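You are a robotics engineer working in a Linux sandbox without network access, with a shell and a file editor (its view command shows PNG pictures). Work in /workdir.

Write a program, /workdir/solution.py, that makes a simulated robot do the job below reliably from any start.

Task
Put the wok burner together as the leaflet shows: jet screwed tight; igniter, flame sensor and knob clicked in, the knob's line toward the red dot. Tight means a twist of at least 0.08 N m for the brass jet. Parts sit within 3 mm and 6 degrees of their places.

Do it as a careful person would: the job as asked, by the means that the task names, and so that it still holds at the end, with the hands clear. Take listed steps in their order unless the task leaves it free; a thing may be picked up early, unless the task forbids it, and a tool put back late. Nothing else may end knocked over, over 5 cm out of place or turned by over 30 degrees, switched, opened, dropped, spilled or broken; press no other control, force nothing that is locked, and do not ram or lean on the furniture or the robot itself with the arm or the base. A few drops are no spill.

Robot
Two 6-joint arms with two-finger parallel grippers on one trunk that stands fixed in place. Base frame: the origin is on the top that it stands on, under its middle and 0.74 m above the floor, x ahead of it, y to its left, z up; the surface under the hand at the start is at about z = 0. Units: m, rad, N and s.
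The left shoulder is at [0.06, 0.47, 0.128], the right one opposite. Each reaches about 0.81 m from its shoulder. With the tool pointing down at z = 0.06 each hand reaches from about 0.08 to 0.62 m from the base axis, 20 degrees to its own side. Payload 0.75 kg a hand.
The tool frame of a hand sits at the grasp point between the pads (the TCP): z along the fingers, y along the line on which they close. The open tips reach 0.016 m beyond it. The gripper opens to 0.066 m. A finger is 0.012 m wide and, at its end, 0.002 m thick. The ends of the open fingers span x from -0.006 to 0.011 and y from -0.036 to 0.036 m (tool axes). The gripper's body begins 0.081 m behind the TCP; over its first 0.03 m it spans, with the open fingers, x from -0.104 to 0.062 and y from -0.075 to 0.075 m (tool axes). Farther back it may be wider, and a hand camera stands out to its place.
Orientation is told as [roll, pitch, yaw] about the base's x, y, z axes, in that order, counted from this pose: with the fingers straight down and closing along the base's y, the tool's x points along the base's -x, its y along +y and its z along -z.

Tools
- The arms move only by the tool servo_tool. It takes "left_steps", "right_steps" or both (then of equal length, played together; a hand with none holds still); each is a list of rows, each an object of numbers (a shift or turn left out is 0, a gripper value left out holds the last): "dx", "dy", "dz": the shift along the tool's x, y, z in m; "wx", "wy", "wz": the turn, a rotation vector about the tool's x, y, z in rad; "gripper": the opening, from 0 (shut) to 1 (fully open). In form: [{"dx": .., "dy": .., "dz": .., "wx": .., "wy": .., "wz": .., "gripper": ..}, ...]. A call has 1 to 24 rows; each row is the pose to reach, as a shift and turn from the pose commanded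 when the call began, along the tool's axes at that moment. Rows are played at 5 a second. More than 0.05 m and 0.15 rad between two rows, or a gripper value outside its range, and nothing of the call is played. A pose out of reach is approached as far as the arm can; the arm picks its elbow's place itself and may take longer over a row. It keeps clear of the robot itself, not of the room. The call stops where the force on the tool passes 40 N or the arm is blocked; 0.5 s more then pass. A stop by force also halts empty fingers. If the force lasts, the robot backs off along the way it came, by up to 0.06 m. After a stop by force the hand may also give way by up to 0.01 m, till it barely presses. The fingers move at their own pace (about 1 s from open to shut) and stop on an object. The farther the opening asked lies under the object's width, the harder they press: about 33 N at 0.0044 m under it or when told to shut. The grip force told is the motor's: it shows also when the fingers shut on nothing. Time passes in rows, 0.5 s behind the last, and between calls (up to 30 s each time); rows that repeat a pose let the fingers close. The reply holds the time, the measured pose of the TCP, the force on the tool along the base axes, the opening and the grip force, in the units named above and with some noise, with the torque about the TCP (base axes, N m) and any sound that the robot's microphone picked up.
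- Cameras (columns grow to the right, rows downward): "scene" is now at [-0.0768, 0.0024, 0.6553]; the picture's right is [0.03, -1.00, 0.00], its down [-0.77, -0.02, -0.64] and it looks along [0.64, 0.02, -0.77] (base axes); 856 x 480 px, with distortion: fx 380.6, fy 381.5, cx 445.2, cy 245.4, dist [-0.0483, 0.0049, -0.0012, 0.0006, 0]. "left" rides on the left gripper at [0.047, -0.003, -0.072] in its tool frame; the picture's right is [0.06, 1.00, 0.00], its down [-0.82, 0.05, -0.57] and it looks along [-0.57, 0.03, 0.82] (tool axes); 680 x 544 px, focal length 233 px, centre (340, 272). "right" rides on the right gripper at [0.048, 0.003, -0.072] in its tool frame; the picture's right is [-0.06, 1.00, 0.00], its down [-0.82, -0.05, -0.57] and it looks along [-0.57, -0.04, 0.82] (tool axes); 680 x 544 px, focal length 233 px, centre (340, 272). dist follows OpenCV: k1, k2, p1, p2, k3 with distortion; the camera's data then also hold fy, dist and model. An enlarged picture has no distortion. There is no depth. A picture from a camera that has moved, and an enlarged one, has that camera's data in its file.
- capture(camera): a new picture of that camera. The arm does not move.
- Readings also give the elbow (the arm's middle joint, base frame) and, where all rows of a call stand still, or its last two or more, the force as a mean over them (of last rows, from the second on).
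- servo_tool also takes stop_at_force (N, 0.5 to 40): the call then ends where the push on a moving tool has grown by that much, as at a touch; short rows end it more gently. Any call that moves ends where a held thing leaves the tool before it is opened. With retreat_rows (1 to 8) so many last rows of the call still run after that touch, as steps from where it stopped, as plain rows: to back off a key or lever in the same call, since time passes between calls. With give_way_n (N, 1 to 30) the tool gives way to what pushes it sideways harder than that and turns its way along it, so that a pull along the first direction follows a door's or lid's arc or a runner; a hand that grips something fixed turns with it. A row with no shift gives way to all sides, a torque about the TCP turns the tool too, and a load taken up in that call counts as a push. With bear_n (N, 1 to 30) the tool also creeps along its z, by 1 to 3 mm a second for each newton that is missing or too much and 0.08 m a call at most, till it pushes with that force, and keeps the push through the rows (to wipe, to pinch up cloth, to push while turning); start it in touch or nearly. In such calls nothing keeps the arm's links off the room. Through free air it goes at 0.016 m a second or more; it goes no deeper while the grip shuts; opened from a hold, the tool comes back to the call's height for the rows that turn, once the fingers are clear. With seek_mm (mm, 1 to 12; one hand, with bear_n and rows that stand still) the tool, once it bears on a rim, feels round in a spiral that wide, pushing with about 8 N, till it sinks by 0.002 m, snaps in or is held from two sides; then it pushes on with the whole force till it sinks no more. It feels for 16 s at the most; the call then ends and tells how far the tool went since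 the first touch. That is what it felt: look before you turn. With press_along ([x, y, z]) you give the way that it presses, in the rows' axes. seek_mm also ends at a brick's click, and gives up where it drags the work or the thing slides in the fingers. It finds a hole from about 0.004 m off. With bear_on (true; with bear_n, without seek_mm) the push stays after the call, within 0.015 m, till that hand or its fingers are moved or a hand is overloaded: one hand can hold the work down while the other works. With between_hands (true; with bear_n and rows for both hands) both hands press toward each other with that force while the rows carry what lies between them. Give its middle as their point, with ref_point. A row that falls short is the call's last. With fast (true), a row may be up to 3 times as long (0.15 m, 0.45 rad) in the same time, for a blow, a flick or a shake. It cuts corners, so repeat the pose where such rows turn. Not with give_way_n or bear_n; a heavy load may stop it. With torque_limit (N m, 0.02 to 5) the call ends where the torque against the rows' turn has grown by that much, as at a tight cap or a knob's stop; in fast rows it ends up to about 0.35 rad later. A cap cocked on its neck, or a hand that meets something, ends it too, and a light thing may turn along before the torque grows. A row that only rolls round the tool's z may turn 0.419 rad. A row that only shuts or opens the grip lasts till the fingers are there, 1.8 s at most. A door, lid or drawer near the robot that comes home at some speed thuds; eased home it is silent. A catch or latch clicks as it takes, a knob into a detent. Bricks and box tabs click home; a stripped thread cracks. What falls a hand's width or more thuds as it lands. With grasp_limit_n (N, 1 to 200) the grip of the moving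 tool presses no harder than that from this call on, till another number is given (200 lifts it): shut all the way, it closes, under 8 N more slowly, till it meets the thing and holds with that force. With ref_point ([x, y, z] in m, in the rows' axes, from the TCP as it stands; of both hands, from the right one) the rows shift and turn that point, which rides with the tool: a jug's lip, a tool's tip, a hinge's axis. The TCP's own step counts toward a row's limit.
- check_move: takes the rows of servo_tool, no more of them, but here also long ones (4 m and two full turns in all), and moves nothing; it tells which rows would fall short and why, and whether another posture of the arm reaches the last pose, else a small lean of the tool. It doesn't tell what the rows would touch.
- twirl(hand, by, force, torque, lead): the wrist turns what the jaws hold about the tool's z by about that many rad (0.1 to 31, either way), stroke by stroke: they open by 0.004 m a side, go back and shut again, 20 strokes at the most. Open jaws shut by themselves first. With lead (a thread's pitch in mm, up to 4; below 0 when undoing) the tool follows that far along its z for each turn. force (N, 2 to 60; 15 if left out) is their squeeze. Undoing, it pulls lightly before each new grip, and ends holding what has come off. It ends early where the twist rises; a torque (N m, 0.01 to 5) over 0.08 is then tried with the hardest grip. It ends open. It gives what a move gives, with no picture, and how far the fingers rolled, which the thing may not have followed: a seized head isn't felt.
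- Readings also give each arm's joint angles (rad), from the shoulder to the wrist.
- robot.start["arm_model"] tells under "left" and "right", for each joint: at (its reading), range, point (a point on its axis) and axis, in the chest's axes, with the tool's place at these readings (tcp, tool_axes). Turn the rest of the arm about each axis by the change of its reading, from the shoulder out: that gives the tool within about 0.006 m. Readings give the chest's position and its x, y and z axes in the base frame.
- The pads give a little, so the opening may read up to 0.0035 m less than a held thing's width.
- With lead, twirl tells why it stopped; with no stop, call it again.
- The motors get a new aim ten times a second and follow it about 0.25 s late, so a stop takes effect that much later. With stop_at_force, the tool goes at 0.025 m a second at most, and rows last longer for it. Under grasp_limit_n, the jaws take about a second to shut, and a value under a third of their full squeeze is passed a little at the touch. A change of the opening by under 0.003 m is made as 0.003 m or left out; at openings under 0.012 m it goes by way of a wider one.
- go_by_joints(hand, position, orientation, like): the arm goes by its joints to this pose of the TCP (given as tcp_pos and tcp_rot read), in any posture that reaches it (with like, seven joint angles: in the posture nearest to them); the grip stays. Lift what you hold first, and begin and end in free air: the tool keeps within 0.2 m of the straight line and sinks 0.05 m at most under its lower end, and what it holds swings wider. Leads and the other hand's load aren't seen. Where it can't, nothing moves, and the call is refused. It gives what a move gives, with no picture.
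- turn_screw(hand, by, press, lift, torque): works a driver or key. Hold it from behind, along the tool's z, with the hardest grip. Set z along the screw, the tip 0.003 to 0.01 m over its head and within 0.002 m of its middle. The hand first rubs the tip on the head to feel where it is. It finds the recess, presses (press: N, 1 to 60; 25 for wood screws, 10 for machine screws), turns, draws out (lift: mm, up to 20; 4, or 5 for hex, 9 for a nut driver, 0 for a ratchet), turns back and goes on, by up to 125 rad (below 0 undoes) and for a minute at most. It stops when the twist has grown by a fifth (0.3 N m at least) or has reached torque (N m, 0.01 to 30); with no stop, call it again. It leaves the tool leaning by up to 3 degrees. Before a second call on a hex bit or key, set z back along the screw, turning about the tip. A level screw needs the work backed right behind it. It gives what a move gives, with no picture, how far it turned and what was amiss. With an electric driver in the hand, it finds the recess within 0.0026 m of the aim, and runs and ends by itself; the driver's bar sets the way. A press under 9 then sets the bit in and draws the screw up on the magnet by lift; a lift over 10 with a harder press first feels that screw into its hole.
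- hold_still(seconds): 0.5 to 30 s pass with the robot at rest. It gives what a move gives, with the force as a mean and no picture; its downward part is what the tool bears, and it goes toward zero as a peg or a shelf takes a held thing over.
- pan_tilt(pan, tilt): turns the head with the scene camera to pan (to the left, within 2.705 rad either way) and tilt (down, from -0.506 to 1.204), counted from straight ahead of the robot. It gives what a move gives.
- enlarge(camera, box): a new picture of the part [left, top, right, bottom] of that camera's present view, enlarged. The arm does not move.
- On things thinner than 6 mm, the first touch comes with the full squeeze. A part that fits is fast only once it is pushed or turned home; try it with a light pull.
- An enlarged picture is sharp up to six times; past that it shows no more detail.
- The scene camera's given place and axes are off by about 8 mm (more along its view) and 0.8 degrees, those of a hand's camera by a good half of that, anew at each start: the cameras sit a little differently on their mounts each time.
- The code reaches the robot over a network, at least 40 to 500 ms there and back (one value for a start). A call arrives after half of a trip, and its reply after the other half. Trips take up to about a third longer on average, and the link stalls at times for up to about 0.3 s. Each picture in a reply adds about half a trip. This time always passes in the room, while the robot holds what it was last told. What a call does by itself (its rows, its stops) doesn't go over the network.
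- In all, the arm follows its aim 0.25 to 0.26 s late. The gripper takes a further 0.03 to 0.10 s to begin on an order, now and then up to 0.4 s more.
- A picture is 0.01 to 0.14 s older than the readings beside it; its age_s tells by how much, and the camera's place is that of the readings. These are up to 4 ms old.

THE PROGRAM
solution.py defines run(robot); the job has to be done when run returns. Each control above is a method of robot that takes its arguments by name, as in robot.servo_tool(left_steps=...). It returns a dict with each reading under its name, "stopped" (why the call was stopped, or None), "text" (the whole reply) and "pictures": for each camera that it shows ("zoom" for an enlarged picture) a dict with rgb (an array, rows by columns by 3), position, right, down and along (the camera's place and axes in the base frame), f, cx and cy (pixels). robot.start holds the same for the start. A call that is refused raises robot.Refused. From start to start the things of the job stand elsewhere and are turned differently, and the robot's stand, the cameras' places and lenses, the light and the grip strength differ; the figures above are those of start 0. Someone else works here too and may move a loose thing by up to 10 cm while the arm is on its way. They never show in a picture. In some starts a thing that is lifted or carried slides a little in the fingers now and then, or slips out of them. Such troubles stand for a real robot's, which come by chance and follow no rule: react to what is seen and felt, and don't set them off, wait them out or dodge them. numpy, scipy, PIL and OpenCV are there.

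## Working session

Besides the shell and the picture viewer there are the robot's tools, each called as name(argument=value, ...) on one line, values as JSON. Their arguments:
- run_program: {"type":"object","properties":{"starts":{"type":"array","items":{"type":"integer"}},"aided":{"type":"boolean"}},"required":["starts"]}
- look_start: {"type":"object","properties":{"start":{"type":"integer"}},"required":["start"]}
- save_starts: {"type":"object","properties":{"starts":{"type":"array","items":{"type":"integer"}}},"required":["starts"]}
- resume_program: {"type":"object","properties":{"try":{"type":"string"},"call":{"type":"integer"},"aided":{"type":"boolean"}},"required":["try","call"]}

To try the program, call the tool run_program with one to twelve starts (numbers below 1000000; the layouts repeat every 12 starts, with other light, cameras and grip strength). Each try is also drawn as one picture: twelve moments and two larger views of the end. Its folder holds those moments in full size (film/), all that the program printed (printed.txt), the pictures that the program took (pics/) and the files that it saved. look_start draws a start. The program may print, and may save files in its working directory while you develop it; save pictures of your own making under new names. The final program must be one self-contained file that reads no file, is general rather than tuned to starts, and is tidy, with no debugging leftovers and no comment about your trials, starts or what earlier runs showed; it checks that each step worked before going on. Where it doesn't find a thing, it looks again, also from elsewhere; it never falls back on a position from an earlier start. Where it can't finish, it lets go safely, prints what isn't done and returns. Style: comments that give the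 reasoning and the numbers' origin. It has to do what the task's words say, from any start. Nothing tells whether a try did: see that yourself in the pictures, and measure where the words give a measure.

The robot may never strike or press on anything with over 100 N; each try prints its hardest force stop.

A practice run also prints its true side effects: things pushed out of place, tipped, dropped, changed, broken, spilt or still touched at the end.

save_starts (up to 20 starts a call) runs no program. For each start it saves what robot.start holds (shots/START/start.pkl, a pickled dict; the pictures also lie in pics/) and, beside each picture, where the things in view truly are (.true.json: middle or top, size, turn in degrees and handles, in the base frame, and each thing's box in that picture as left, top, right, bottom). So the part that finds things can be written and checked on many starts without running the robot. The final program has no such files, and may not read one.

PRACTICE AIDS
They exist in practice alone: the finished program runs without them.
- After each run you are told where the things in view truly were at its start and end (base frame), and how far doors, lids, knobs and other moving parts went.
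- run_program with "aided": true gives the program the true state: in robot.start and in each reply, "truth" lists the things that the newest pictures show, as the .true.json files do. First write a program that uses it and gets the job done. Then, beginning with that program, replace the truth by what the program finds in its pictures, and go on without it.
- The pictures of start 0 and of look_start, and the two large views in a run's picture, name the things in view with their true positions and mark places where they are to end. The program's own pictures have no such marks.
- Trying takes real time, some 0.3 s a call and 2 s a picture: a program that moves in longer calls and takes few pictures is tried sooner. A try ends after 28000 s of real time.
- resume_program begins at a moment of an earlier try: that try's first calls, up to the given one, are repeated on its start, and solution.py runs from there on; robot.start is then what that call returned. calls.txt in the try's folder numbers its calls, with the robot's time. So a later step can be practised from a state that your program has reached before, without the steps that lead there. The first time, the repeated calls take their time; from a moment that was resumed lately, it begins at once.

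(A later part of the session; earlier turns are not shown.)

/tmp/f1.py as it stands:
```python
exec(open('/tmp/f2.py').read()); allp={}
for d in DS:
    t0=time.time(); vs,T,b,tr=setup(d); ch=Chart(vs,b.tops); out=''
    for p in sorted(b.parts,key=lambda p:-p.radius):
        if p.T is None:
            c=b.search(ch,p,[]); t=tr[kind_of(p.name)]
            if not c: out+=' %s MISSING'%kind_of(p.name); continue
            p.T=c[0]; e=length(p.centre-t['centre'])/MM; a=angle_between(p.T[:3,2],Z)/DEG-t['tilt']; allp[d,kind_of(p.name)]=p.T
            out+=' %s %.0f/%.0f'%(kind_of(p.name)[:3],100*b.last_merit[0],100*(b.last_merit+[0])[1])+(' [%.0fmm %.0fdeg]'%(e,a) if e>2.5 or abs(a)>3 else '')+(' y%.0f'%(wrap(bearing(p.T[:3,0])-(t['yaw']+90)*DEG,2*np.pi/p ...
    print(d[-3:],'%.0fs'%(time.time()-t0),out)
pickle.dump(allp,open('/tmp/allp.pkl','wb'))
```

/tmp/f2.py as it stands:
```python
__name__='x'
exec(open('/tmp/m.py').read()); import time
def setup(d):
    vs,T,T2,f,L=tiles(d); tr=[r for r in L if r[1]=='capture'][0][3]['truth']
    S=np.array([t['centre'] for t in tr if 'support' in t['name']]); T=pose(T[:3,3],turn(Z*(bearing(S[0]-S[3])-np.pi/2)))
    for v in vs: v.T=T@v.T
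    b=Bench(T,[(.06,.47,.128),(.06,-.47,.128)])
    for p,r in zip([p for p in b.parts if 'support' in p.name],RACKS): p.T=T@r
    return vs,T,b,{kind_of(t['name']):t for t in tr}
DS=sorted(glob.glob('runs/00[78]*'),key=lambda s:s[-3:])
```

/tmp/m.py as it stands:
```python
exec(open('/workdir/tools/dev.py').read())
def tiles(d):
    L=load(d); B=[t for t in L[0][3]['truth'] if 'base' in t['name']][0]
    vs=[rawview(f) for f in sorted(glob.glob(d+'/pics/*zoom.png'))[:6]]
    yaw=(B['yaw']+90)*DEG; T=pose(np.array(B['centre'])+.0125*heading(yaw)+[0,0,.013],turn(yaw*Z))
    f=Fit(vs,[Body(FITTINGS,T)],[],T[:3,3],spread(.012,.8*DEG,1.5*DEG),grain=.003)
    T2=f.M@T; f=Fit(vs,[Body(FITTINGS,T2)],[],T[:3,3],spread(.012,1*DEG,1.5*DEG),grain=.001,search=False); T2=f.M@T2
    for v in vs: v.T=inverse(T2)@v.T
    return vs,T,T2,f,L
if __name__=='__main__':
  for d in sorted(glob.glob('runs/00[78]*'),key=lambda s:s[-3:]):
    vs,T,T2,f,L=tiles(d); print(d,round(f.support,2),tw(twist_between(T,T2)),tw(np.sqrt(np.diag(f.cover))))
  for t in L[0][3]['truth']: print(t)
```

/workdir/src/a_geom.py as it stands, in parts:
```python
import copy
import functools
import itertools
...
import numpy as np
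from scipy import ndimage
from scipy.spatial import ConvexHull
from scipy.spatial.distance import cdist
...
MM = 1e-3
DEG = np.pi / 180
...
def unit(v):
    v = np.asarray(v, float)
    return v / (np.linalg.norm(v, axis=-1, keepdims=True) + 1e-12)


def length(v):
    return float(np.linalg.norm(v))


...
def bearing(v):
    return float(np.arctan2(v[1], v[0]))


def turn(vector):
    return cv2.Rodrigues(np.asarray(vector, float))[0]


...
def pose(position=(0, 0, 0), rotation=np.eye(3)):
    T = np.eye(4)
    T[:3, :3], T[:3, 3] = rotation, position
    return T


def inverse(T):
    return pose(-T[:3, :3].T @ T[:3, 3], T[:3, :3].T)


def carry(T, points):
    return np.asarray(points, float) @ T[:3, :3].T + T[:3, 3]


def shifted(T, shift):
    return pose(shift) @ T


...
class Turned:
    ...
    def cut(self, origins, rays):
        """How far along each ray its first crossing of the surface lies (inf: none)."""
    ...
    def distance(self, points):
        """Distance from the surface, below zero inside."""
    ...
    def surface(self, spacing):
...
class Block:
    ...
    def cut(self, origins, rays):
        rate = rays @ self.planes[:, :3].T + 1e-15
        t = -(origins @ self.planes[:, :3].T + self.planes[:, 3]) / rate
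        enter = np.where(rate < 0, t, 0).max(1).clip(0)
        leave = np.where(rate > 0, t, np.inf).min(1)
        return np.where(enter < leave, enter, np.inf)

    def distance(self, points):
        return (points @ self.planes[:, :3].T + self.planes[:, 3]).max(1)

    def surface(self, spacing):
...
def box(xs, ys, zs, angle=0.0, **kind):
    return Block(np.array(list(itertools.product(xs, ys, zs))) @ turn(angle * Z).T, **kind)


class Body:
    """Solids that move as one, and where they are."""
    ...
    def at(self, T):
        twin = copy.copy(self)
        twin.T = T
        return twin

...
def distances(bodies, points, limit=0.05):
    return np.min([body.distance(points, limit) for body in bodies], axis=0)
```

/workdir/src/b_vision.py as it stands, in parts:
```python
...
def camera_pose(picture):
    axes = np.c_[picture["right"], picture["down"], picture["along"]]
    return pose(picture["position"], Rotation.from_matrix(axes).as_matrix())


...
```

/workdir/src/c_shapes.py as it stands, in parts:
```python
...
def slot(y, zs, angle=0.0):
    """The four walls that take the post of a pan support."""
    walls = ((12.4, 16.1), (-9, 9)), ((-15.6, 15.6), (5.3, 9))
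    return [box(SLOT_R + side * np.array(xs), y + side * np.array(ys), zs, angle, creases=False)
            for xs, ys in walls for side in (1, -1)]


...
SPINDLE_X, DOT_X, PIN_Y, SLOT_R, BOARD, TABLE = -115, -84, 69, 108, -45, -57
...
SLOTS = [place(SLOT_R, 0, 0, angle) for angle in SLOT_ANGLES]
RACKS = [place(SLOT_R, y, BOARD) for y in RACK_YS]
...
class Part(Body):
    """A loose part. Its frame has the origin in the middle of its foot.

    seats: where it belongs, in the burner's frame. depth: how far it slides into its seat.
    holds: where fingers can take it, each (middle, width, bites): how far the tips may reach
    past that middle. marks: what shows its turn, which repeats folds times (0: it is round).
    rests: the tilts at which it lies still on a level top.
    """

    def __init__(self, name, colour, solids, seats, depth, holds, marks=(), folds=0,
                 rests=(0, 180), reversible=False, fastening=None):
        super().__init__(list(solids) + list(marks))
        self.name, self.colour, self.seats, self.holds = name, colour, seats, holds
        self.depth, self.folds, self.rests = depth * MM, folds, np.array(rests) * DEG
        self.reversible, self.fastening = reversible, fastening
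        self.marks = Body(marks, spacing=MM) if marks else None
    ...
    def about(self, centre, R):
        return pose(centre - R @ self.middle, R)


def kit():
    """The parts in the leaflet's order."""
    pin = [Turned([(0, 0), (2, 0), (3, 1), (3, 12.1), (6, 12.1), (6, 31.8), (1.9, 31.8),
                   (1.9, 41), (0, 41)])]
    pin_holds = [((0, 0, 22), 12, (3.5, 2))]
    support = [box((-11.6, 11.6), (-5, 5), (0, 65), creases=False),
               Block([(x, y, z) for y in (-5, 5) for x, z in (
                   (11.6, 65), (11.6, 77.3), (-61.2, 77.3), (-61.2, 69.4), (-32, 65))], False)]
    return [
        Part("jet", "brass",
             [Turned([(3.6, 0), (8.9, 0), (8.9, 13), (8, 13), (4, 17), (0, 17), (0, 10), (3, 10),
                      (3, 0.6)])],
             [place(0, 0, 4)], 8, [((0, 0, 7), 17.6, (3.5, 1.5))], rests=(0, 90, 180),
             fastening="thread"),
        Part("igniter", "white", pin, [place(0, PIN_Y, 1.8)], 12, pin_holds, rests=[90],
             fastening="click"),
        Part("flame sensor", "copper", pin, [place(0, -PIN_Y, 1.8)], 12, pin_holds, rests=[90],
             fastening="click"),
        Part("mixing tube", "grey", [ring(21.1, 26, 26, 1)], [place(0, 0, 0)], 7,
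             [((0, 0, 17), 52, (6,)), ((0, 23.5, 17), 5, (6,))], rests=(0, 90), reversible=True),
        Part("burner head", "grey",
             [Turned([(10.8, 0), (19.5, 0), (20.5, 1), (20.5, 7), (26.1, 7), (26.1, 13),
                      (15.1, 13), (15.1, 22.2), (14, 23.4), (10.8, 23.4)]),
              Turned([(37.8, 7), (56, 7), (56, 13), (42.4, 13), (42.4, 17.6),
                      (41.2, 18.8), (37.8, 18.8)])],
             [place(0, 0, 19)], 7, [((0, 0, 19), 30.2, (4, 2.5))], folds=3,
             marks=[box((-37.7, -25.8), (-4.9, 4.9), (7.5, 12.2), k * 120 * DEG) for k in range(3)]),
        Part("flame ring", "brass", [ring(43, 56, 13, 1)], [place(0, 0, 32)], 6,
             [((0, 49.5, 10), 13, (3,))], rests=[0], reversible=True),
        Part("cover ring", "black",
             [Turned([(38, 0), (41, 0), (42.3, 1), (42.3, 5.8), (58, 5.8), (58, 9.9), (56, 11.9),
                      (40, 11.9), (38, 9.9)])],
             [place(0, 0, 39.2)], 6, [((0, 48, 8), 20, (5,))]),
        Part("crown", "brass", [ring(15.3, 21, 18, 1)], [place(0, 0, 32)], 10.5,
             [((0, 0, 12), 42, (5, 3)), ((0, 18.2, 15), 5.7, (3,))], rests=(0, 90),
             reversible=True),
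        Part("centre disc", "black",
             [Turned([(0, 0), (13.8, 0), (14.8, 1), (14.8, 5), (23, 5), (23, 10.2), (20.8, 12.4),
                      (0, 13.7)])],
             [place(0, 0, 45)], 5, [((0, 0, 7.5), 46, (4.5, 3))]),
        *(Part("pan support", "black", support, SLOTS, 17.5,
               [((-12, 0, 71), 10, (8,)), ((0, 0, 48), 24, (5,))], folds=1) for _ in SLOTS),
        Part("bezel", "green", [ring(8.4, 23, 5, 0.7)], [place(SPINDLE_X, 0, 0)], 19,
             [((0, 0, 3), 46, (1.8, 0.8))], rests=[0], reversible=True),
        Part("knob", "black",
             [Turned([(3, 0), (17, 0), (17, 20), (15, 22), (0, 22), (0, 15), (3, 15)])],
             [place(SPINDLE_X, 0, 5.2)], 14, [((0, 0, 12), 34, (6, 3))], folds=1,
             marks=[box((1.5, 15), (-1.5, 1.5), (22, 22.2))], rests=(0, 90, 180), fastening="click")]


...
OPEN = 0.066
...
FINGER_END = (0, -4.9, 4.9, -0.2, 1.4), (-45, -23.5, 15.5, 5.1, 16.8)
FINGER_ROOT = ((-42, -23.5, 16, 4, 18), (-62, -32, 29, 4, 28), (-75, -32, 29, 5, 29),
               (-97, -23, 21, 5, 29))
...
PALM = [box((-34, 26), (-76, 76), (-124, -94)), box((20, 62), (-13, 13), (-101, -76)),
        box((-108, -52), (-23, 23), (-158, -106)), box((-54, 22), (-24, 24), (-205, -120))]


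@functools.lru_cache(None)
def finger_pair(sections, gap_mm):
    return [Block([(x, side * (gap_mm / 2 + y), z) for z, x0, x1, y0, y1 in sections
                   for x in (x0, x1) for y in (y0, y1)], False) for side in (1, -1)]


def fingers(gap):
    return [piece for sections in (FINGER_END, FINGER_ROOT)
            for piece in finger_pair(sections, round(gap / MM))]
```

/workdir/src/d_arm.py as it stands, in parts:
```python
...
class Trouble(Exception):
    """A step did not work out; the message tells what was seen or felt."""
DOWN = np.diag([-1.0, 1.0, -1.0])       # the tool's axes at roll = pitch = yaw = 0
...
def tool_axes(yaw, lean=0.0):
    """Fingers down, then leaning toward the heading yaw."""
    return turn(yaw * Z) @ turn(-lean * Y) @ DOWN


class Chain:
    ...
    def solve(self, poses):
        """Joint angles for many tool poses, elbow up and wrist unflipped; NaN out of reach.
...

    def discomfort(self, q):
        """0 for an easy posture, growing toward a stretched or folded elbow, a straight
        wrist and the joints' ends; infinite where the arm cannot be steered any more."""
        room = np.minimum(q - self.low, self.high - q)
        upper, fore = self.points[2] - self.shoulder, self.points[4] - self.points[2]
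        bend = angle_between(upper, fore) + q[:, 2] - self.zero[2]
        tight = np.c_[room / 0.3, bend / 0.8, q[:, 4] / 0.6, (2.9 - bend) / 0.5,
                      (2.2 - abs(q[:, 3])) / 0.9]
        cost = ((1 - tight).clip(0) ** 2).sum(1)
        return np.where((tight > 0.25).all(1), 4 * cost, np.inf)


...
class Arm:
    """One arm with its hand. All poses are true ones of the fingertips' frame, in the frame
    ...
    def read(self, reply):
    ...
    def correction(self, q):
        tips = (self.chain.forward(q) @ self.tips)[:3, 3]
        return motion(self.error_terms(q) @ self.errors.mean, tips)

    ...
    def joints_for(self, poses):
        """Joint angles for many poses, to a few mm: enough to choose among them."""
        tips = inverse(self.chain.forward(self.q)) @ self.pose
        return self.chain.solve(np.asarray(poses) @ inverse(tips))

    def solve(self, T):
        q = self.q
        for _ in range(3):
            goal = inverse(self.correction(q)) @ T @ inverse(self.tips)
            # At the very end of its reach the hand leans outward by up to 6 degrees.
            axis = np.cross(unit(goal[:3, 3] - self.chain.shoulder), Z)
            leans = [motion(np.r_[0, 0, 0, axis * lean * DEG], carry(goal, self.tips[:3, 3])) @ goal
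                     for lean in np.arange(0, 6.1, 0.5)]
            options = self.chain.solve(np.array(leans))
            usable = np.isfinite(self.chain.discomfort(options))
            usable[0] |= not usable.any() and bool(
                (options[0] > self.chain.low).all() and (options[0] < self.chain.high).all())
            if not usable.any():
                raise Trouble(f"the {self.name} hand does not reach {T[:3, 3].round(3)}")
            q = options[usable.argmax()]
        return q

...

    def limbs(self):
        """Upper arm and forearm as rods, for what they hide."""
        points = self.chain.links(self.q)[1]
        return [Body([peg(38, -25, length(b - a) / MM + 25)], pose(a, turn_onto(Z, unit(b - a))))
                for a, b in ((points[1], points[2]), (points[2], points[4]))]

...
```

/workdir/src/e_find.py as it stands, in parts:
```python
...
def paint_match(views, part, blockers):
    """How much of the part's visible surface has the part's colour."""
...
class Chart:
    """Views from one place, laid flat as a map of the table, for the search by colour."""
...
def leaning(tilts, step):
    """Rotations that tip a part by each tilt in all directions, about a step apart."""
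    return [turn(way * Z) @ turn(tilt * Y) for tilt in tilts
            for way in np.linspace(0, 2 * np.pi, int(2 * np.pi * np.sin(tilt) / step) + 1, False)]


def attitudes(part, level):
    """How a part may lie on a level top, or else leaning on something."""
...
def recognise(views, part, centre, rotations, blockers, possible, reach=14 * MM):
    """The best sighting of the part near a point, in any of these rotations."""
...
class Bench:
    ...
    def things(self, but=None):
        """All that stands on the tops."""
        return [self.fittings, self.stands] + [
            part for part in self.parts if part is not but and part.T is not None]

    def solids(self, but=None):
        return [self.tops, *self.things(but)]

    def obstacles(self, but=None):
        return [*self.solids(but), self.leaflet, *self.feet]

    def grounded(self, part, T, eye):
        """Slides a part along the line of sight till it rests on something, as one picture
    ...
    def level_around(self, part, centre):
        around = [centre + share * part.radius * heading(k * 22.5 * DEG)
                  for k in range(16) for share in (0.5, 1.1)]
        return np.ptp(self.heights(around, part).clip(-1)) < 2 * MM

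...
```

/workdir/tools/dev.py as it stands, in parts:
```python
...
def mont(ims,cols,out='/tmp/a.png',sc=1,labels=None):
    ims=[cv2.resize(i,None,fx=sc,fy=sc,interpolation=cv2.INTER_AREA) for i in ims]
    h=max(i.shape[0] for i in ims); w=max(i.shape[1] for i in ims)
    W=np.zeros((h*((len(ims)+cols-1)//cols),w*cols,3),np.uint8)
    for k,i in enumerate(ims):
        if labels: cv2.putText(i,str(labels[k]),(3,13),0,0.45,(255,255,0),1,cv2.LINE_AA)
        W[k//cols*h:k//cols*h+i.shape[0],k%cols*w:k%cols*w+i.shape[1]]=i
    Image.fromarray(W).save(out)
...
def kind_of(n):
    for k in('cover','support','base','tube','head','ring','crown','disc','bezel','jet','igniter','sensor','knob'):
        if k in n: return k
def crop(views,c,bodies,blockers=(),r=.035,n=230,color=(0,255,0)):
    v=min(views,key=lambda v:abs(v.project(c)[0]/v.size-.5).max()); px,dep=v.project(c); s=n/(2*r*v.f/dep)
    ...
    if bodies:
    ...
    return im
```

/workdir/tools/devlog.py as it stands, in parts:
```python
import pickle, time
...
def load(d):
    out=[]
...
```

View /tmp/a.png

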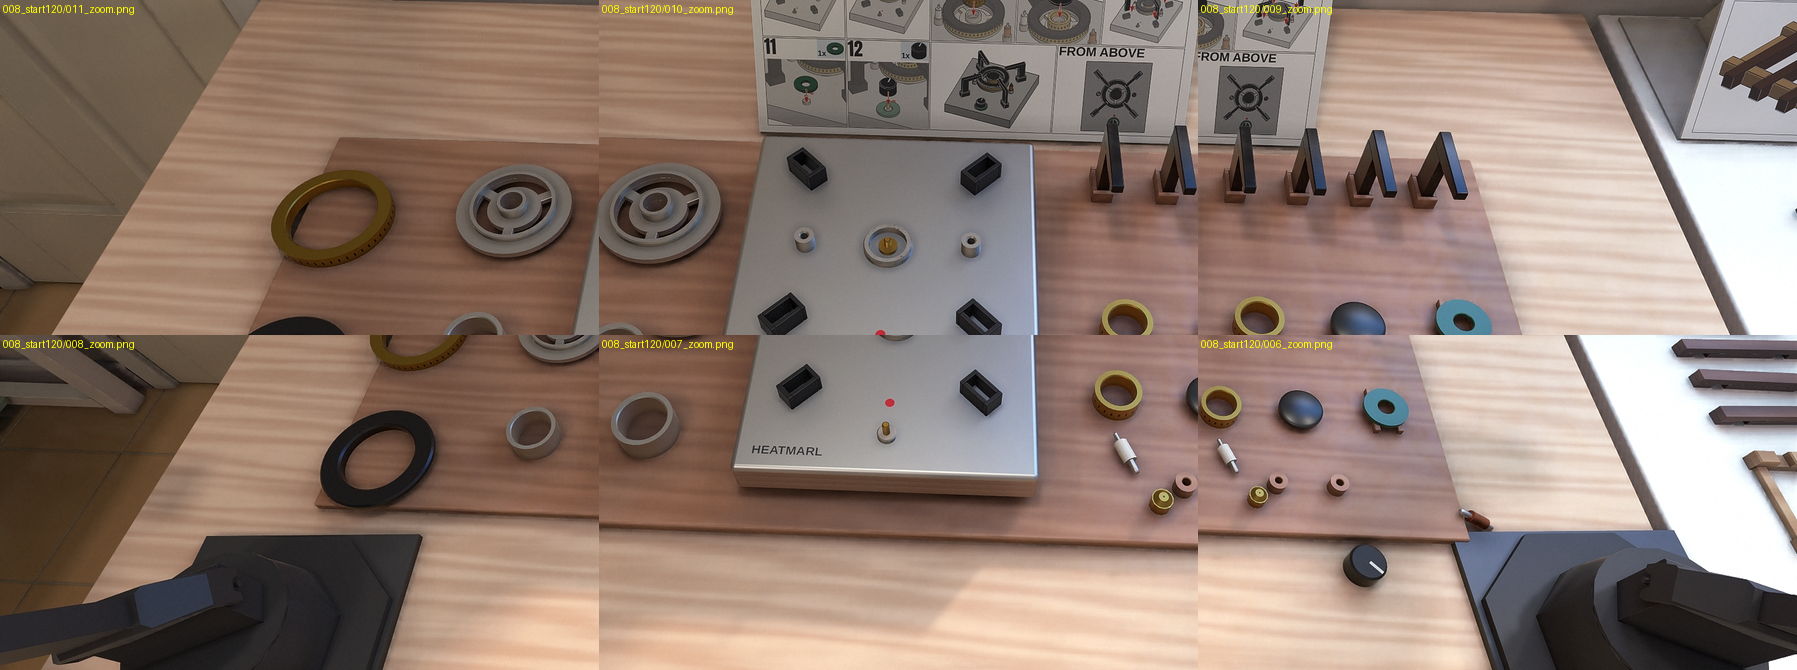

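```bash
cd /workdir && (python3 /tmp/f1.py > /tmp/f1.out 2>&1 &) ; cat > /tmp/q1.py <<'E'
exec(open('/workdir/tools/dev.py').read())
np.set_printoptions(precision=3)
L=load('runs/008_start120')
class R: pass
r=R(); r.start=L[0][3]; a=Arm(r,'left')
print(a.chain.points, carry(inverse(a.chain.tcp),a.chain.points[4]))
for n,name,kw,d in L[12:29]:
    if 'left_tcp_pos' in d: a.read(d); print(n,name,d['t'],(a.q*1000).round(1))
    for c,p in d['pictures'].items():
        T=camera_pose(p)@inverse(a.camera); print(n,name,(a.chain.solve(T[None])[0]*1000).round(1),p['position'],p['right'],p.get('age_s'))
print({k:v for k,v in p.items()}); print(d['text'])
for d in sorted(glob.glob('runs/00[78]*'),key=lambda s:s[-3:]):
    B=np.array([t for t in load(d)[0][3]['truth'] if 'base' in t['name']][0]['centre'])+[.0125,0,0]
    print(d[-3:],B,[round(length(B[:2]-(.06,s*.47)),3) for s in(1,-1)])
E
python3 /tmp/q1.py
```

```text
[[0.06  0.47  0.08 ]
 [0.06  0.47  0.128]
 [0.147 0.36  0.4  ]
 [0.269 0.207 0.439]
 [0.331 0.13  0.458]
 [0.33  0.131 0.353]] [-0.  -0.  -0.2]
12 capture [   86.   -375.6  2339.9  1049.8  1070.9 -1712.5] [0.297 0.376 0.199] [ 0.955  0.294 -0.049] 0.034
13 servo_tool 14.9 [ 950.8  155.6 1611.1  -63.1  969.9  176. ]
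14 capture [ 952.9  158.3 1609.2  -63.7  970.9  178.2] [0.293 0.135 0.219] [ 0.679  0.734 -0.03 ] 0.018
15 enlarge [ 953.1  158.6 1608.8  -64.2  971.   178.5] [0.293 0.135 0.219] [ 0.679  0.734 -0.029] 0.015
16 servo_tool 16.4 [ 960.8  176.7 1662.3  -84.4  922.   199. ]
17 servo_tool 17.2 [ 960.9  176.2 1658.4  -82.3  909.2  190. ]
18 servo_tool 18.1 [ 955.   174.4 1652.9  -72.   916.2  197. ]
19 servo_tool 18.9 [ 951.1  171.7 1649.   -80.   926.8  178. ]
20 servo_tool 19.8 [ 949.2  169.4 1654.7  -72.9  928.6  190. ]
21 servo_tool 20.6 [ 955.4  170.8 1652.7  -69.9  917.8  180. ]
22 servo_tool 23.4 [1023.9  176.1 1598.8    2.5 1364.8 1325. ]
23 capture [1023.2  176.7 1598.4    3.9 1365.5 1326.2] [0.226 0.106 0.223] [-0.355  0.935  0.   ] 0.037
24 servo_tool 27.8 [   87.2  -381.5  2345.3  1059.4  1064.5 -1712. ]
25 servo_tool 32.5 [   85.8  -381.7  2345.5  1061.1  1064.6 -1714. ]
26 capture [nan nan nan nan nan nan] [ 0.299 -0.289  0.203] [-0.953  0.299  0.049] 0.025
27 servo_tool 35.1 [   85.6  -381.8  2345.6  1061.1  1064.6 -1714. ]
28 capture [nan nan nan nan nan nan] [ 0.294 -0.046  0.22 ] [-0.681  0.732  0.028] 0.04
{'position': array([ 0.294, -0.046,  0.22 ]), 'right': array([-0.681,  0.732,  0.028]), 'down': array([0.4  , 0.34 , 0.851]), 'along': array([ 0.613,  0.591, -0.525]), 'f': 233.3, 'cx': 340.0, 'cy': 272.0, 'age_s': 0.04}
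taken
120 [0.359 0.044 0.036] [0.521, 0.595]
121 [ 0.371 -0.021  0.041] [0.581, 0.546]
122 [0.372 0.086 0.037] [0.495, 0.638]
123 [ 0.357 -0.026  0.038] [0.578, 0.534]
124 [0.39  0.02  0.035] [0.558, 0.59]
125 [0.391 0.046 0.039] [0.538, 0.613]
126 [0.371 0.098 0.035] [0.485, 0.648]
127 [0.367 0.052 0.039] [0.519, 0.606]
128 [0.377 0.061 0.04 ] [0.517, 0.618]
129 [ 0.399 -0.02   0.037] [0.596, 0.563]
130 [0.383 0.083 0.036] [0.504, 0.64]
131 [ 0.358 -0.035  0.044] [0.587, 0.528]
```

```bash
cd /workdir && python3 - <<'E'
import re
s=open('src/c_shapes.py').read()
s=s.replace('''    holds: where fingers can take it, each (middle, width, bites): how far the tips may reach
    past that middle. marks: what shows its turn, which repeats folds times (0: it is round).
    rests: the tilts at which it lies still on a level top.
''','''    holds: where fingers can take it, each (middle, width, ways, bites), with the hand's yaws
    in degrees and how far the tips may reach past that middle. marks: what shows its turn,
    which repeats folds times (0: it is round). rests: the tilts at which it lies still.
''')
s=s.replace("pin_holds = [((0, 0, 22), 12, (3.5, 2))]","pin_holds = [((0, 0, 22), 12, [0], (3.5, 2, 0.8))]")
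s=s.replace("[((0, 0, 7), 17.6, (3.5, 1.5))]","[((0, 0, 7.5), 17.6, [0], (3.5, 1.5))]")
s=s.replace("[((0, 0, 17), 52, (6,)), ((0, 23.5, 17), 5, (6,))]","[((0, 0, 16), 52, [0], [6])]")
s=s.replace("[((0, 0, 19), 30.2, (4, 2.5))]","[((0, 0, 19), 30.2, range(0, 120, 15), (4, 2.5))]")
s=s.replace("[((0, 49.5, 10), 13, (3,))]","[((0, 49.5, 10), 13, (0, 180), (3, 1.5))]")
s=s.replace("[((0, 48, 8), 20, (5,))]","[((0, 48, 8), 20, (0, 180), [5])]")
s=s.replace("[((0, 0, 12), 42, (5, 3)), ((0, 18.2, 15), 5.7, (3,))]","[((0, 0, 12), 42, [0], (5, 3))]")
s=s.replace("[((0, 0, 7.5), 46, (4.5, 3))]","[((0, 0, 7.5), 46, [0], (4.5, 3))]")
s=s.replace("[((-12, 0, 71), 10, (8,)), ((0, 0, 48), 24, (5,))]","[((-6, 0, 68), 10, (0, 180), [8]), ((0, 0, 48), 23.2, (90, -90), [5])]")
s=s.replace("[((0, 0, 3), 46, (1.8, 0.8))]","[((0, 0, 3), 46, [0], (1.8, 0.8, -0.3))]")
s=s.replace("[((0, 0, 12), 34, (6, 3))]","[((0, 0, 12), 34, range(0, 360, 15), [6])]")
s=s.replace("box((-54, 22), (-24, 24), (-205, -120))","box((-54, 22), (-24, 24), (-245, -120))")
s+='''

@functools.lru_cache(None)
def hand_cloud(gap_mm):
    """Points all over the hand, closest together at the fingers' ends."""
    return np.vstack([Body(finger_pair(FINGER_END, gap_mm)).surface(5 * MM),
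                      Body(finger_pair(FINGER_ROOT, gap_mm) + PALM).surface(16 * MM)])
'''
open('src/c_shapes.py','w').write(s)
E
cat > src/f_plan.py <<'E'


# ----------------------------------------------------------------------------- planning

ROOM = 12 * MM      # the fingers come this much wider than the part
BACK = 45 * MM      # from this far back along its fingers the hand looks, comes and leaves
ABOVE = 15 * MM     # a part is lifted this far clear before it travels
HANDLING = 1.5      # what one more taking or setting down costs, against awkward postures

Grip = collections.namedtuple("Grip", "G width cost")      # G: the hand in the part's frame
Leg = collections.namedtuple("Leg", "arm grip start goal final")


def opening(grip):
    return min(grip.width + ROOM, OPEN)


@functools.lru_cache(None)
def grips(part):
    """All ways to hold a part, with the hand tipped about its closing line in steps."""
    found, body = [], part.at(np.eye(4))
    for rank, (middle, width, ways, bites) in enumerate(part.holds):
        for way, tilt, bite in itertools.product(ways, np.arange(-180, 180, 7.5), bites):
            R = tool_axes(way * DEG, tilt * DEG)
            G = pose((middle + bite * R[:, 2]) * MM, R)
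            if body.distance(carry(G, hand_cloud(round(width))), MM).min() > -1.5 * MM:
                found.append(Grip(G, width * MM, 0.5 * rank + 0.2 * (bites[0] - bite)))
    return found


def alike(part, T):
    """The poses in which the part looks the same as in T."""
    if not part.folds:
        if part.reversible and T[2, 2] < -0.5:
            T = part.about(carry(T, part.middle), T[:3, :3] @ DOWN)
        # Begin with a level closing line, which is the only good one for a lying part.
        T = T @ pose(rotation=turn(Z * bearing(T[2, :3])))
    angles = np.linspace(0, 2 * np.pi, part.folds or 24, False)
    return np.array([T @ pose(rotation=turn(angle * Z)) for angle in angles])


class Planner:
    """Chooses hands, grips, stopovers and ways through the air."""

    def __init__(self, bench, arms, eye):
        self.bench, self.arms, self.eye = bench, arms, eye

    def awkwardness(self, arm, hands, width):
        """A quick cost of many hand poses: infinite out of reach or with a corner in a top."""
        cost = np.full(hands.shape[:-2], np.inf)
        likely = (hands[..., 2, 2] < -0.2) & (abs(hands[..., 2, 1]) < 0.6)
        H = hands[likely]
        if len(H):
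            q = arm.joints_for(H)
            value = (arm.chain.discomfort(q) + np.arccos(-H[:, 2, 2].clip(-1)) ** 2
                     + np.nan_to_num(0.1 * abs(q[:, 3]) + 0.05 * abs(q[:, 5])))
            some = np.flatnonzero(np.isfinite(value))
            corners = np.vstack([solid.corners for solid in fingers(width)[:2] + PALM])
            points = corners @ H[some, :3, :3].transpose(0, 2, 1) + H[some, None, :3, 3]
            room = self.bench.tops.distance(points.reshape(-1, 3), MM)
            value[some[(room.reshape(points.shape[:2]) < -0.3 * MM).any(1)]] = np.inf
            cost[likely] = value
        return cost

    def crowding(self, arm, part, T, grip):
        """The cost of how near the open hand comes to other things, at the part, backed off
        and lifted. The wish for room grows from the fingertips back, as the hand may be
        turned a few degrees from where it is thought to be."""
        H = T @ grip.G
        poses = [H, H @ pose(-BACK * Z), shifted(H, (part.depth + ABOVE) * Z)]
        cloud, tight = hand_cloud(round(opening(grip) / MM)), []
        points = np.vstack([carry(hand, cloud) for hand in poses])
        for bodies, least in (([self.bench.tops], 1.5 * MM), (self.bench.obstacles(part), 5 * MM)):
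            wish = np.tile(least + np.minimum(-0.12 * cloud[:, 2], 12 * MM), len(poses))
            tight.append(((distances(bodies, points, 18 * MM) + 0.8 * MM) / wish).min())
        if min(tight) < 0.3 or not all(arm.reaches(hand) for hand in poses[1:]):
            return np.inf
        if np.ptp([arm.solve(hand) for hand in poses], axis=0).max() > 1:
            return np.inf
        hidden = Body(fingers(grip.width) + PALM, H).cut(T[:3, 3], unit([self.eye - T[:3, 3]]))
        return 4 * ((1 - np.array(tight)).clip(0) ** 2).sum() + 0.7 * np.isfinite(hidden[0])

    def stopovers(self, part):
        """Free places to set the part down for a new grip, each with its cost. Near the
        steel top's edge the hand can come in flat, which turning a part over needs."""
        bench = self.bench
        if part.name == "pan support":
            return [(T, 0.0) for T in bench.free(part, SLOTS + RACKS)]
        spots = [(x, side * y, z) for side in (1, -1) for x, y, z in (
            (-60, 25, 0), (-122, 45, 0), (-122, 98, 0), (-32, 100, 0), (32, 100, 0),
            (-110, 200, BOARD), (-20, 215, BOARD), (-245, 40, TABLE), (-245, 130, TABLE))]
        lying = leaning([np.pi / 2], 31 * DEG) if np.pi / 2 in part.rests else []
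        found = []
        for spot, R in itertools.product(spots, [np.eye(3)] * (0 in part.rests) + lying):
            rise = -((part.skin - part.middle) @ R[2]).min()
            T = bench.burner @ part.about(np.array(spot) * MM + rise * Z, R)
            if distances(bench.obstacles(part), carry(T, part.skin)).min() > 8 * MM and (
                    bench.level_around(part, carry(T, part.middle))):
                # A part with a mark can be left in several turns; a lying one may roll.
                turns = np.linspace(0, 2 * np.pi / part.folds, 6, False) if (
                    part.folds and R[2, 2] > 0.5) else [0]
                found += [(T @ pose(rotation=turn(a * Z)), 0.3 * (1 - R[2, 2])) for a in turns]
        return found

    def leg(self, part, seat, shunned):
        """The first carry on the cheapest way to the seat. Places and grips make a graph; its
        edges get their slow cost, the crowding, only once a cheapest way runs over them."""
        choices = grips(part)
        G, own = np.array([g.G for g in choices]), np.array([g.cost for g in choices])

        def table(placings, extra):
            hands = placings[:, None] @ G
            return extra + HANDLING + np.hstack(
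                [self.awkwardness(arm, hands, choices[0].width) + own / 2 for arm in self.arms])

        def cheapest():
            while True:
                least = np.array([t.min(0) for t in tables])
                nodes, ways = np.nonzero(np.isfinite(least))
                graph = sparse.csr_matrix((least[nodes, ways], (nodes, len(tables) + ways)),
                                          (sum(least.shape),) * 2)
                total, onward = sparse.csgraph.dijkstra(graph, False, 1, True)
                if np.isinf(total[0]):
                    return np.inf, None
                node, steps = 0, []
                while node != 1:
                    way, after = onward[node] - len(tables), onward[onward[node]]
                    steps += [(end, tables[end][:, way].argmin(), way) for end in (node, after)]
                    node = after
                if checked.issuperset(steps):
                    return total[0], steps
                for node, k, way in set(steps) - checked:
                    arm, grip = self.arms[way // len(G)], choices[way % len(G)]
                    tables[node][k, way] += self.crowding(arm, part, places[node][k], grip)
                checked.update(steps)

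        places, checked = [alike(part, part.T), alike(part, seat)], set()
        tables = [table(placings, 0.0) for placings in places]
        if part.fastening == "thread":
            # The wrist turns about the fingers' line, which therefore has to be the thread's.
            tables[1] += np.tile(np.where(G[:, 2, 2] < -0.99, 600 * (1 + G[:, 2, 2]), np.inf), 2)
        for H in shunned:
            # A grip that has failed makes its neighbours (within about 25 degrees) dearer.
            agreement = ((places[0][:, None] @ G)[..., :3, :3] * H[:3, :3]).sum((2, 3))
            tables[0] += np.tile(1.0 * (agreement > 2.8), 2)
        total, steps = cheapest()
        if total > tables[0].min() + tables[1].min() + 2 * HANDLING:
            for T, extra in self.stopovers(part):
                places.append(alike(part, T))
                tables.append(table(places[-1], extra))
            total, steps = cheapest()
        if steps is None:
            raise Trouble(f"no hand can bring the {part.name} to its place")
        self.debug = total, len(checked), [(n, self.arms[w // len(G)].name, places[n][k], choices[w % len(G)], tables[n][k, w]) for n, k, w in steps]
        (_, first, way), (node, second, _) = steps[:2]
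        return Leg(self.arms[way // len(G)], choices[way % len(G)], places[0][first],
                   places[node][second], node == 1)
E
python3 - <<'E'
s=open('/workdir/src/a_geom.py').read()
s=s.replace("import copy\n","import collections\nimport copy\n").replace("from scipy import ndimage\n","from scipy import ndimage, sparse\n")
open('/workdir/src/a_geom.py','w').write(s)
s=open('/workdir/src/e_find.py').read()
s=s.replace('''        return [*self.solids(but), self.leaflet, *self.feet]
''','''        return [*self.things(but), self.leaflet, *self.feet]

    def free(self, part, seats):
        """Those of some seats on the burner or board that no other part is in."""
        taken = [other.T[:3, 3] for other in self.things(part)[2:] if other.name == part.name]
        return [T for T in self.burner @ np.array(seats)
                if all(length(T[:3, 3] - foot) > 20 * MM for foot in taken)]
''')
open('/workdir/src/e_find.py','w').write(s)
s=open('/workdir/src/d_arm.py').read()
a=s.index("    def solve(self, T):"); b=s.index("    def limbs(self)")
s=s[:a]+'''    def solve(self, T, leeway=6 * DEG):
        """Joint angles for a pose. At the end of its reach the hand leans outward a little."""
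        q, leans = self.q, np.arange(0, leeway + 1e-6, 0.5 * DEG)
        for _ in range(3):
            goal = inverse(self.correction(q)) @ T
            axis = unit(np.cross(goal[:3, 3] - self.chain.shoulder, Z))
            goals = np.tile(goal, (len(leans), 1, 1))
            goals[:, :3, :3] = Rotation.from_rotvec(np.outer(leans, axis)).as_matrix() @ goal[:3, :3]
            options = self.chain.solve(goals @ inverse(self.tips))
            usable = np.isfinite(self.chain.discomfort(options, 0.15))
            if not usable.any():
                raise Trouble(f"the {self.name} hand does not reach {T[:3, 3].round(3)}")
            q = options[usable.argmax()]
        return q

    def reaches(self, T):
        try:
            return self.solve(T) is not None
        except Trouble:
            return False

'''+s[b:]
s=s.replace("def discomfort(self, q):","def discomfort(self, q, least=0.3):").replace("(tight > 0.25).all(1)","(tight > least).all(1)")
open('/workdir/src/d_arm.py','w').write(s)
E
cat /tmp/f1.out
cat > /tmp/p1.py <<'E'
exec(open('/tmp/f2.py').read()); allp=pickle.load(open('/tmp/allp.pkl','rb'))
class R: pass
for d in [DS[int(k)] for k in sys.argv[1:]] or DS:
    vs,T,b,tr=setup(d); r=R(); r.start=load(d)[0][3]; arms=[Arm(r,h) for h in('left','right')]
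    for p in b.parts:
        if p.T is None: p.T=allp.get((d,kind_of(p.name)))
    S=[p for p in b.parts if 'support' in p.name]
    for p,k in zip(S,RACKS[::-1]): p.T=T@k
    P=Planner(b,arms,vs[0].eye); print('==',d[-3:])
    for p in b.parts:
        seat=b.free(p,p.seats)[0]; t0=time.time()
        try:
            leg=P.leg(p,seat,[]); tot,n,st=P.debug; out=''
            for k,(node,h,Tp,g,c) in enumerate(st):
                H=Tp@g.G; a=[a for a in arms if a.name==h][0]
                if k%2==0: out+=' | %s th%.0f'%(h[0].upper(),np.arctan2(-g.G[2,0],-g.G[2,2])/DEG)
                out+=' %s[lean%.0f c%.1f]'%('' if node<2 or k%2==0 else (carry(inverse(T),carry(Tp,p.middle))/MM).round().astype(int),np.sign(-H[2,0])*np.arccos(-H[2,2])/DEG,c-HANDLING)
            print('%-8s %.1fs n%d tot %.1f%s'%(kind_of(p.name),time.time()-t0,n,tot,out))
        except Exception as e: print(p.name,'FAIL',repr(e),round(time.time()-t0,1))
        p.T=p.seat=seat
E
sleep 100; cat /tmp/f1.out
```

```text
120 9s  cov 109/0 rin 127/0 hea 121/0 y0 tub 114/0 dis 98/63 bez 103/0 cro 100/0 ign 86/0 sen 66/51 [2mm -52deg] kno 115/0 y1 jet 108/0
121 12s  cov 101/0 rin 119/0 hea 123/0 y0 tub 108/0 dis 95/0 bez 110/0 cro 102/0 ign 79/0 sen 65/54 [1mm -7deg] kno 104/0 y1 jet 93/0
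122 10s  cov 108/0 rin 117/0 hea 118/0 y0 tub 112/0 dis 98/0 bez 104/0 cro 104/0 ign 75/0 [1mm -8deg] sen 69/0 kno 92/0 y1 jet 105/0 [1mm 3deg]
123 12s  cov 94/71 rin 113/0 hea 116/0 y-1 tub 107/0 dis 87/0 bez 98/0 cro 84/0 ign 67/0 sen 64/0 [2mm 4deg] kno 92/67 y-0 jet 99/0 [3mm 2deg]
124 12s  cov 103/0 rin 111/0 hea 117/0 y0 tub 113/0 dis 99/0 bez 105/0 cro 111/0 ign 97/0 sen 63/0 [282mm 40deg] kno 91/0 y0 jet 102/0
125 10s  cov 109/0 rin 115/0 hea 106/0 y-0 tub 111/0 dis 85/51 bez 92/0 cro 104/0 ign 74/0 [3mm 9deg] sen 74/53 [2mm -3deg] kno 104/0 y-1 jet 112/0
126 14s  cov 83/0 rin 111/0 hea 108/0 y0 tub 103/0 dis 98/53 bez 99/0 cro 100/0 ign 75/0 sen 71/49 [2mm -12deg] kno 109/0 y-1 jet 107/0
127 12s  cov 104/0 rin 118/0 hea 121/0 y0 tub 116/0 dis 103/0 bez 105/0 cro 100/0 ign 76/0 sen 78/0 [1mm -3deg] kno 109/68 y0 jet 112/0
128 7s  cov 108/0 rin 119/0 hea 115/0 y0 tub 112/0 dis 91/56 bez 104/0 cro 106/0 ign 85/0 [2mm 3deg] sen 85/0 [2mm 3deg] kno 103/0 y-2 jet 109/0
129 15s  cov 101/0 rin 103/0 hea 119/0 y0 tub 110/0 dis 98/0 bez 91/0 cro 92/62 ign 81/53 sen 73/51 kno 97/0 y-2 jet 95/45 [0mm 3deg]
130 8s  cov 115/69 rin 124/0 hea 112/0 y-0 tub 113/75 dis 94/0 bez 102/0 cro 107/0 ign 85/0 sen 80/0 kno 104/0 y1 jet 108/0 [2mm 6deg]
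131 10s  cov 119/0 rin 126/0 hea 111/0 y-1 tub 105/67 dis 58/0 [336mm 8deg] bez 107/0 cro 101/70 ign 72/0 sen 63/0 [4mm 0deg] kno 71/0 [252mm 8deg] y62 jet 107/0 [3mm 4deg]
120 9s  cov 109/0 rin 127/0 hea 121/0 y0 tub 114/0 dis 98/63 bez 103/0 cro 100/0 ign 86/0 sen 66/51 [2mm -52deg] kno 115/0 y1 jet 108/0
121 12s  cov 101/0 rin 119/0 hea 123/0 y0 tub 108/0 dis 95/0 bez 110/0 cro 102/0 ign 79/0 sen 65/54 [1mm -7deg] kno 104/0 y1 jet 93/0
122 10s  cov 108/0 rin 117/0 hea 118/0 y0 tub 112/0 dis 98/0 bez 104/0 cro 104/0 ign 75/0 [1mm -8deg] sen 69/0 kno 92/0 y1 jet 105/0 [1mm 3deg]
123 12s  cov 94/71 rin 113/0 hea 116/0 y-1 tub 107/0 dis 87/0 bez 98/0 cro 84/0 ign 67/0 sen 64/0 [2mm 4deg] kno 92/67 y-0 jet 99/0 [3mm 2deg]
124 12s  cov 103/0 rin 111/0 hea 117/0 y0 tub 113/0 dis 99/0 bez 105/0 cro 111/0 ign 97/0 sen 63/0 [282mm 40deg] kno 91/0 y0 jet 102/0
125 10s  cov 109/0 rin 115/0 hea 106/0 y-0 tub 111/0 dis 85/51 bez 92/0 cro 104/0 ign 74/0 [3mm 9deg] sen 74/53 [2mm -3deg] kno 104/0 y-1 jet 112/0
126 14s  cov 83/0 rin 111/0 hea 108/0 y0 tub 103/0 dis 98/53 bez 99/0 cro 100/0 ign 75/0 sen 71/49 [2mm -12deg] kno 109/0 y-1 jet 107/0
127 12s  cov 104/0 rin 118/0 hea 121/0 y0 tub 116/0 dis 103/0 bez 105/0 cro 100/0 ign 76/0 sen 78/0 [1mm -3deg] kno 109/68 y0 jet 112/0
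128 7s  cov 108/0 rin 119/0 hea 115/0 y0 tub 112/0 dis 91/56 bez 104/0 cro 106/0 ign 85/0 [2mm 3deg] sen 85/0 [2mm 3deg] kno 103/0 y-2 jet 109/0
129 15s  cov 101/0 rin 103/0 hea 119/0 y0 tub 110/0 dis 98/0 bez 91/0 cro 92/62 ign 81/53 sen 73/51 kno 97/0 y-2 jet 95/45 [0mm 3deg]
130 8s  cov 115/69 rin 124/0 hea 112/0 y-0 tub 113/75 dis 94/0 bez 102/0 cro 107/0 ign 85/0 sen 80/0 kno 104/0 y1 jet 108/0 [2mm 6deg]
131 10s  cov 119/0 rin 126/0 hea 111/0 y-1 tub 105/67 dis 58/0 [336mm 8deg] bez 107/0 cro 101/70 ign 72/0 sen 63/0 [4mm 0deg] kno 71/0 [252mm 8deg] y62 jet 107/0 [3mm 4deg]
```

```bash
cd /workdir && cat > /tmp/f3.py <<'E'
exec(open('/tmp/f2.py').read()); allp=pickle.load(open('/tmp/allp.pkl','rb')); ims=[]
for k,name in((4,'sensor'),(11,'disc')):
    d=DS[k]; vs,T,b,tr=setup(d); ch=Chart(vs,b.tops)
    for p in b.parts:
        if p.T is None and kind_of(p.name) not in(name,'knob' if k==11 else ''): p.T=allp.get((d,kind_of(p.name)))
    part=[p for p in b.parts if name in p.name][0]; c=np.array(tr[name]['centre']); print(tr[name],carry(inverse(T),c)/MM)
    radii = np.linalg.norm(part.skin[:, :2] - part.middle[:2], axis=1)
    spots = ch.spots(part.colour, radii.min() - 4 * MM, max(radii.max(), 8 * MM),[*b.things(part), b.leaflet, *b.feet], 8)
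    for patch,ray in spots:
        centre = ch.eye + ray * (b.tops.cut(ch.eye, ray[None])[0] + 9 * MM / ray[2]); print(round(patch,2),length(centre-c)/MM)
        if length(centre-c)<.04:
            seen=recognise(vs,part,centre,attitudes(part,b.level_around(part,centre)),b.solids(part),lambda T:b.grounded(part,T,ch.eye) is not None)
            G=b.grounded(part,seen.T,ch.eye); print(seen.merit,paint_match(vs,part.at(seen.T),b.solids(part)),G is not None and distances(b.things(part),carry(G,part.skin),MM).min())
            ims+=[crop(vs,c,[],r=.05,n=400),crop(vs,c,[part.at(seen.T)],b.solids(part),r=.05,n=400)]
    ims+=[crop(vs,c,[b.stands,b.tops],r=.05,n=400)]
mont(ims,3)
E
python3 /tmp/f3.py; python3 /tmp/p1.py 0 1 2 3
```

```text
{'name': 'copper flame sensor', 'centre': [0.186, -0.249, 0.009], 'size': [0.012, 0.012, 0.041], 'yaw': 55.0, 'tilt': 90, 'foot_top_z': [0.003, 0.015]} [-170.86 -289.36  -39.  ]
0.45 281.6918348892918
0.37 256.8824110074973
0.36 239.27583973915347
0.35 259.53164298962093
0.35 168.6111430841237
0.34 9.54261020224571
0.49461283052145205 0.3709049468079617 0.001
0.34 78.67628506659723
0.34 102.15991077786741
{'name': 'black centre disc', 'centre': [0.561, -0.435, 0.009], 'size': [0.046, 0.046, 0.014], 'yaw': 59.0, 'tilt': 11, 'foot_top_z': [-0.004, 0.022]} [ 175.42 -413.46  -48.  ]
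0.31 328.54552144302323
0.23 13.17425776539368
0.28528351794453016 0.5601748067127338 0.001
0.14 491.2596926083215
0.08 169.9113695005742
0.08 321.91916018915515
0.08 424.57398576890404
0.07 457.1087501391736
0.06 296.37057403213686
== 120
jet      5.0s n213 tot 6.7 | R th-0 [lean-1 c0.1] [-122  -45    8][lean0 c0.0] | L th-0 [lean0 c0.2] [lean0 c0.3]
igniter  9.6s n645 tot 8.4 | R th90 [lean-3 c0.0] [ -32 -100    6][lean0 c0.3] | L th60 [lean-30 c0.8] [lean60 c1.3]
sensor   0.8s n77 tot 4.2 | R th52 [lean-16 c0.1] [lean52 c1.0]
tube     0.2s n7 tot 3.0 | L th-0 [lean0 c0.0] [lean0 c0.0]
head     0.3s n4 tot 3.0 | L th-0 [lean0 c0.0] [lean0 c0.0]
ring     3.9s n381 tot 3.7 | L th-0 [lean-0 c0.2] [lean0 c0.5]
cover    0.1s n2 tot 3.0 | L th-0 [lean-0 c0.0] [lean0 c0.0]
crown    1.4s n109 tot 3.9 | R th15 [lean15 c0.1] [lean15 c0.7]
disc     0.5s n33 tot 3.5 | R th23 [lean21 c0.3] [lean23 c0.2]
support  0.3s n20 tot 6.4 | R th-0 [lean0 c0.1] [-59 -59  39][lean0 c0.0] | L th-7 [lean-8 c0.2] [lean-8 c0.0]
support  0.1s n6 tot 4.9 | R th-38 [lean-38 c0.6] [lean-38 c1.2]
support  0.1s n14 tot 5.9 | R th-38 [lean-38 c0.9] [lean-38 c2.0]
support  0.1s n2 tot 3.1 | R th-0 [lean0 c0.1] [lean0 c0.0]
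bezel    0.5s n26 tot 3.1 | R th-0 [lean0 c0.0] [lean0 c0.1]
knob     3.4s n218 tot 3.9 | R th-0 [lean1 c0.7] [lean0 c0.2]
== 121
jet      6.6s n330 tot 13.3 | R th-135 [lean45 c0.8] [-122  -98    9][lean-45 c1.1] | R th38 [lean-52 c1.2] [-60  25   8][lean38 c0.6] | R th-0 [lean0 c0.2] [lean0 c0.4]
igniter  19.9s n1270 tot 9.2 | R th90 [lean-2 c0.8] [-60  25   6][lean0 c0.3] | L th60 [lean-30 c0.8] [lean60 c1.3]
sensor   1.3s n115 tot 5.0 | R th45 [lean-38 c1.2] [lean45 c0.8]
tube     0.1s n5 tot 3.2 | L th15 [lean-4 c0.1] [lean15 c0.1]
head     0.5s n15 tot 3.3 | L th15 [lean15 c0.2] [lean15 c0.1]
ring     2.9s n263 tot 3.7 | L th-0 [lean-0 c0.2] [lean0 c0.6]
cover    0.1s n5 tot 3.1 | L th-0 [lean-0 c0.0] [lean0 c0.1]
crown    1.2s n73 tot 3.3 | R th7 [lean8 c0.1] [lean8 c0.2]
disc     0.2s n8 tot 3.1 | R th7 [lean8 c0.1] [lean8 c0.0]
support  0.1s n2 tot 3.8 | R th23 [lean23 c0.2] [lean23 c0.6]
support  0.1s n2 tot 3.8 | R th30 [lean30 c0.4] [lean30 c0.4]
support  0.1s n8 tot 3.5 | R th-0 [lean0 c0.1] [lean0 c0.3]
support  0.1s n2 tot 3.1 | R th-0 [lean0 c0.1] [lean0 c0.0]
bezel    0.3s n16 tot 3.1 | R th-0 [lean0 c0.0] [lean0 c0.1]
knob     0.9s n52 tot 3.4 | R th-0 [lean-28 c0.3] [lean0 c0.1]
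== 122
jet      10.5s n707 tot 7.4 | R th7 [lean11 c0.7] [-122  -98    8][lean8 c0.1] | L th-0 [lean0 c0.2] [lean0 c0.3]
igniter  0.7s n59 tot 5.8 | R th-45 [lean39 c1.2] [lean-45 c1.6]
sensor   0.5s n73 tot 5.5 | R th60 [lean-29 c0.7] [lean60 c1.8]
tube     0.1s n7 tot 3.0 | L th-0 [lean0 c0.0] [lean0 c0.0]
head     0.3s n4 tot 3.0 | L th-0 [lean0 c0.0] [lean0 c0.0]
ring     5.2s n495 tot 3.7 | L th-0 [lean-0 c0.2] [lean0 c0.5]
cover    0.1s n2 tot 3.0 | L th-0 [lean-0 c0.0] [lean0 c0.0]
crown    3.1s n352 tot 5.1 | L th23 [lean23 c1.0] [lean23 c1.1]
disc     3.3s n281 tot 4.8 | R th30 [lean30 c0.8] [lean30 c1.0]
support  0.2s n18 tot 6.3 | R th7 [lean8 c0.2] [-59 -59  39][lean8 c0.0] | L th-0 [lean0 c0.1] [lean0 c0.0]
support  0.2s n12 tot 6.3 | R th7 [lean8 c0.2] [-59 -59  39][lean8 c0.0] | L th-0 [lean0 c0.1] [lean0 c0.1]
support  0.1s n6 tot 6.6 | R th7 [lean8 c0.2] [-59 -59  39][lean8 c0.0] | L th23 [lean23 c0.3] [lean23 c0.2]
support  0.1s n2 tot 3.5 | R th-0 [lean0 c0.3] [lean0 c0.2]
bezel    0.8s n58 tot 3.5 | R th7 [lean8 c0.1] [lean8 c0.5]
knob     2.1s n142 tot 4.3 | R th7 [lean9 c0.2] [lean8 c1.2]
== 123
jet      1.0s n60 tot 3.6 | R th-0 [lean-2 c0.3] [lean0 c0.3]
igniter  0.4s n26 tot 5.0 | R th52 [lean-42 c0.8] [lean52 c1.2]
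sensor   0.9s n142 tot 5.8 | R th-60 [lean29 c1.1] [lean-60 c1.7]
tube     0.4s n35 tot 3.3 | L th7 [lean7 c0.1] [lean8 c0.2]
head     0.4s n12 tot 3.3 | L th-15 [lean-15 c0.1] [lean-15 c0.2]
ring     2.9s n278 tot 3.7 | L th-0 [lean0 c0.2] [lean0 c0.6]
cover    0.1s n4 tot 3.1 | L th-0 [lean-0 c0.0] [lean0 c0.1]
crown    1.1s n90 tot 3.3 | R th-0 [lean1 c0.1] [lean0 c0.2]
disc     0.1s n7 tot 3.1 | R th7 [lean8 c0.0] [lean8 c0.0]
support  0.1s n2 tot 3.4 | R th15 [lean15 c0.1] [lean15 c0.4]
support  0.1s n2 tot 3.7 | R th30 [lean30 c0.4] [lean30 c0.3]
support  0.1s n8 tot 3.3 | R th-0 [lean0 c0.1] [lean0 c0.1]
support  0.1s n2 tot 3.1 | R th-0 [lean0 c0.1] [lean0 c0.0]
bezel    0.3s n18 tot 3.1 | R th-0 [lean0 c0.0] [lean0 c0.1]
knob     1.7s n124 tot 3.3 | R th-7 [lean-7 c0.2] [lean-8 c0.1]
```

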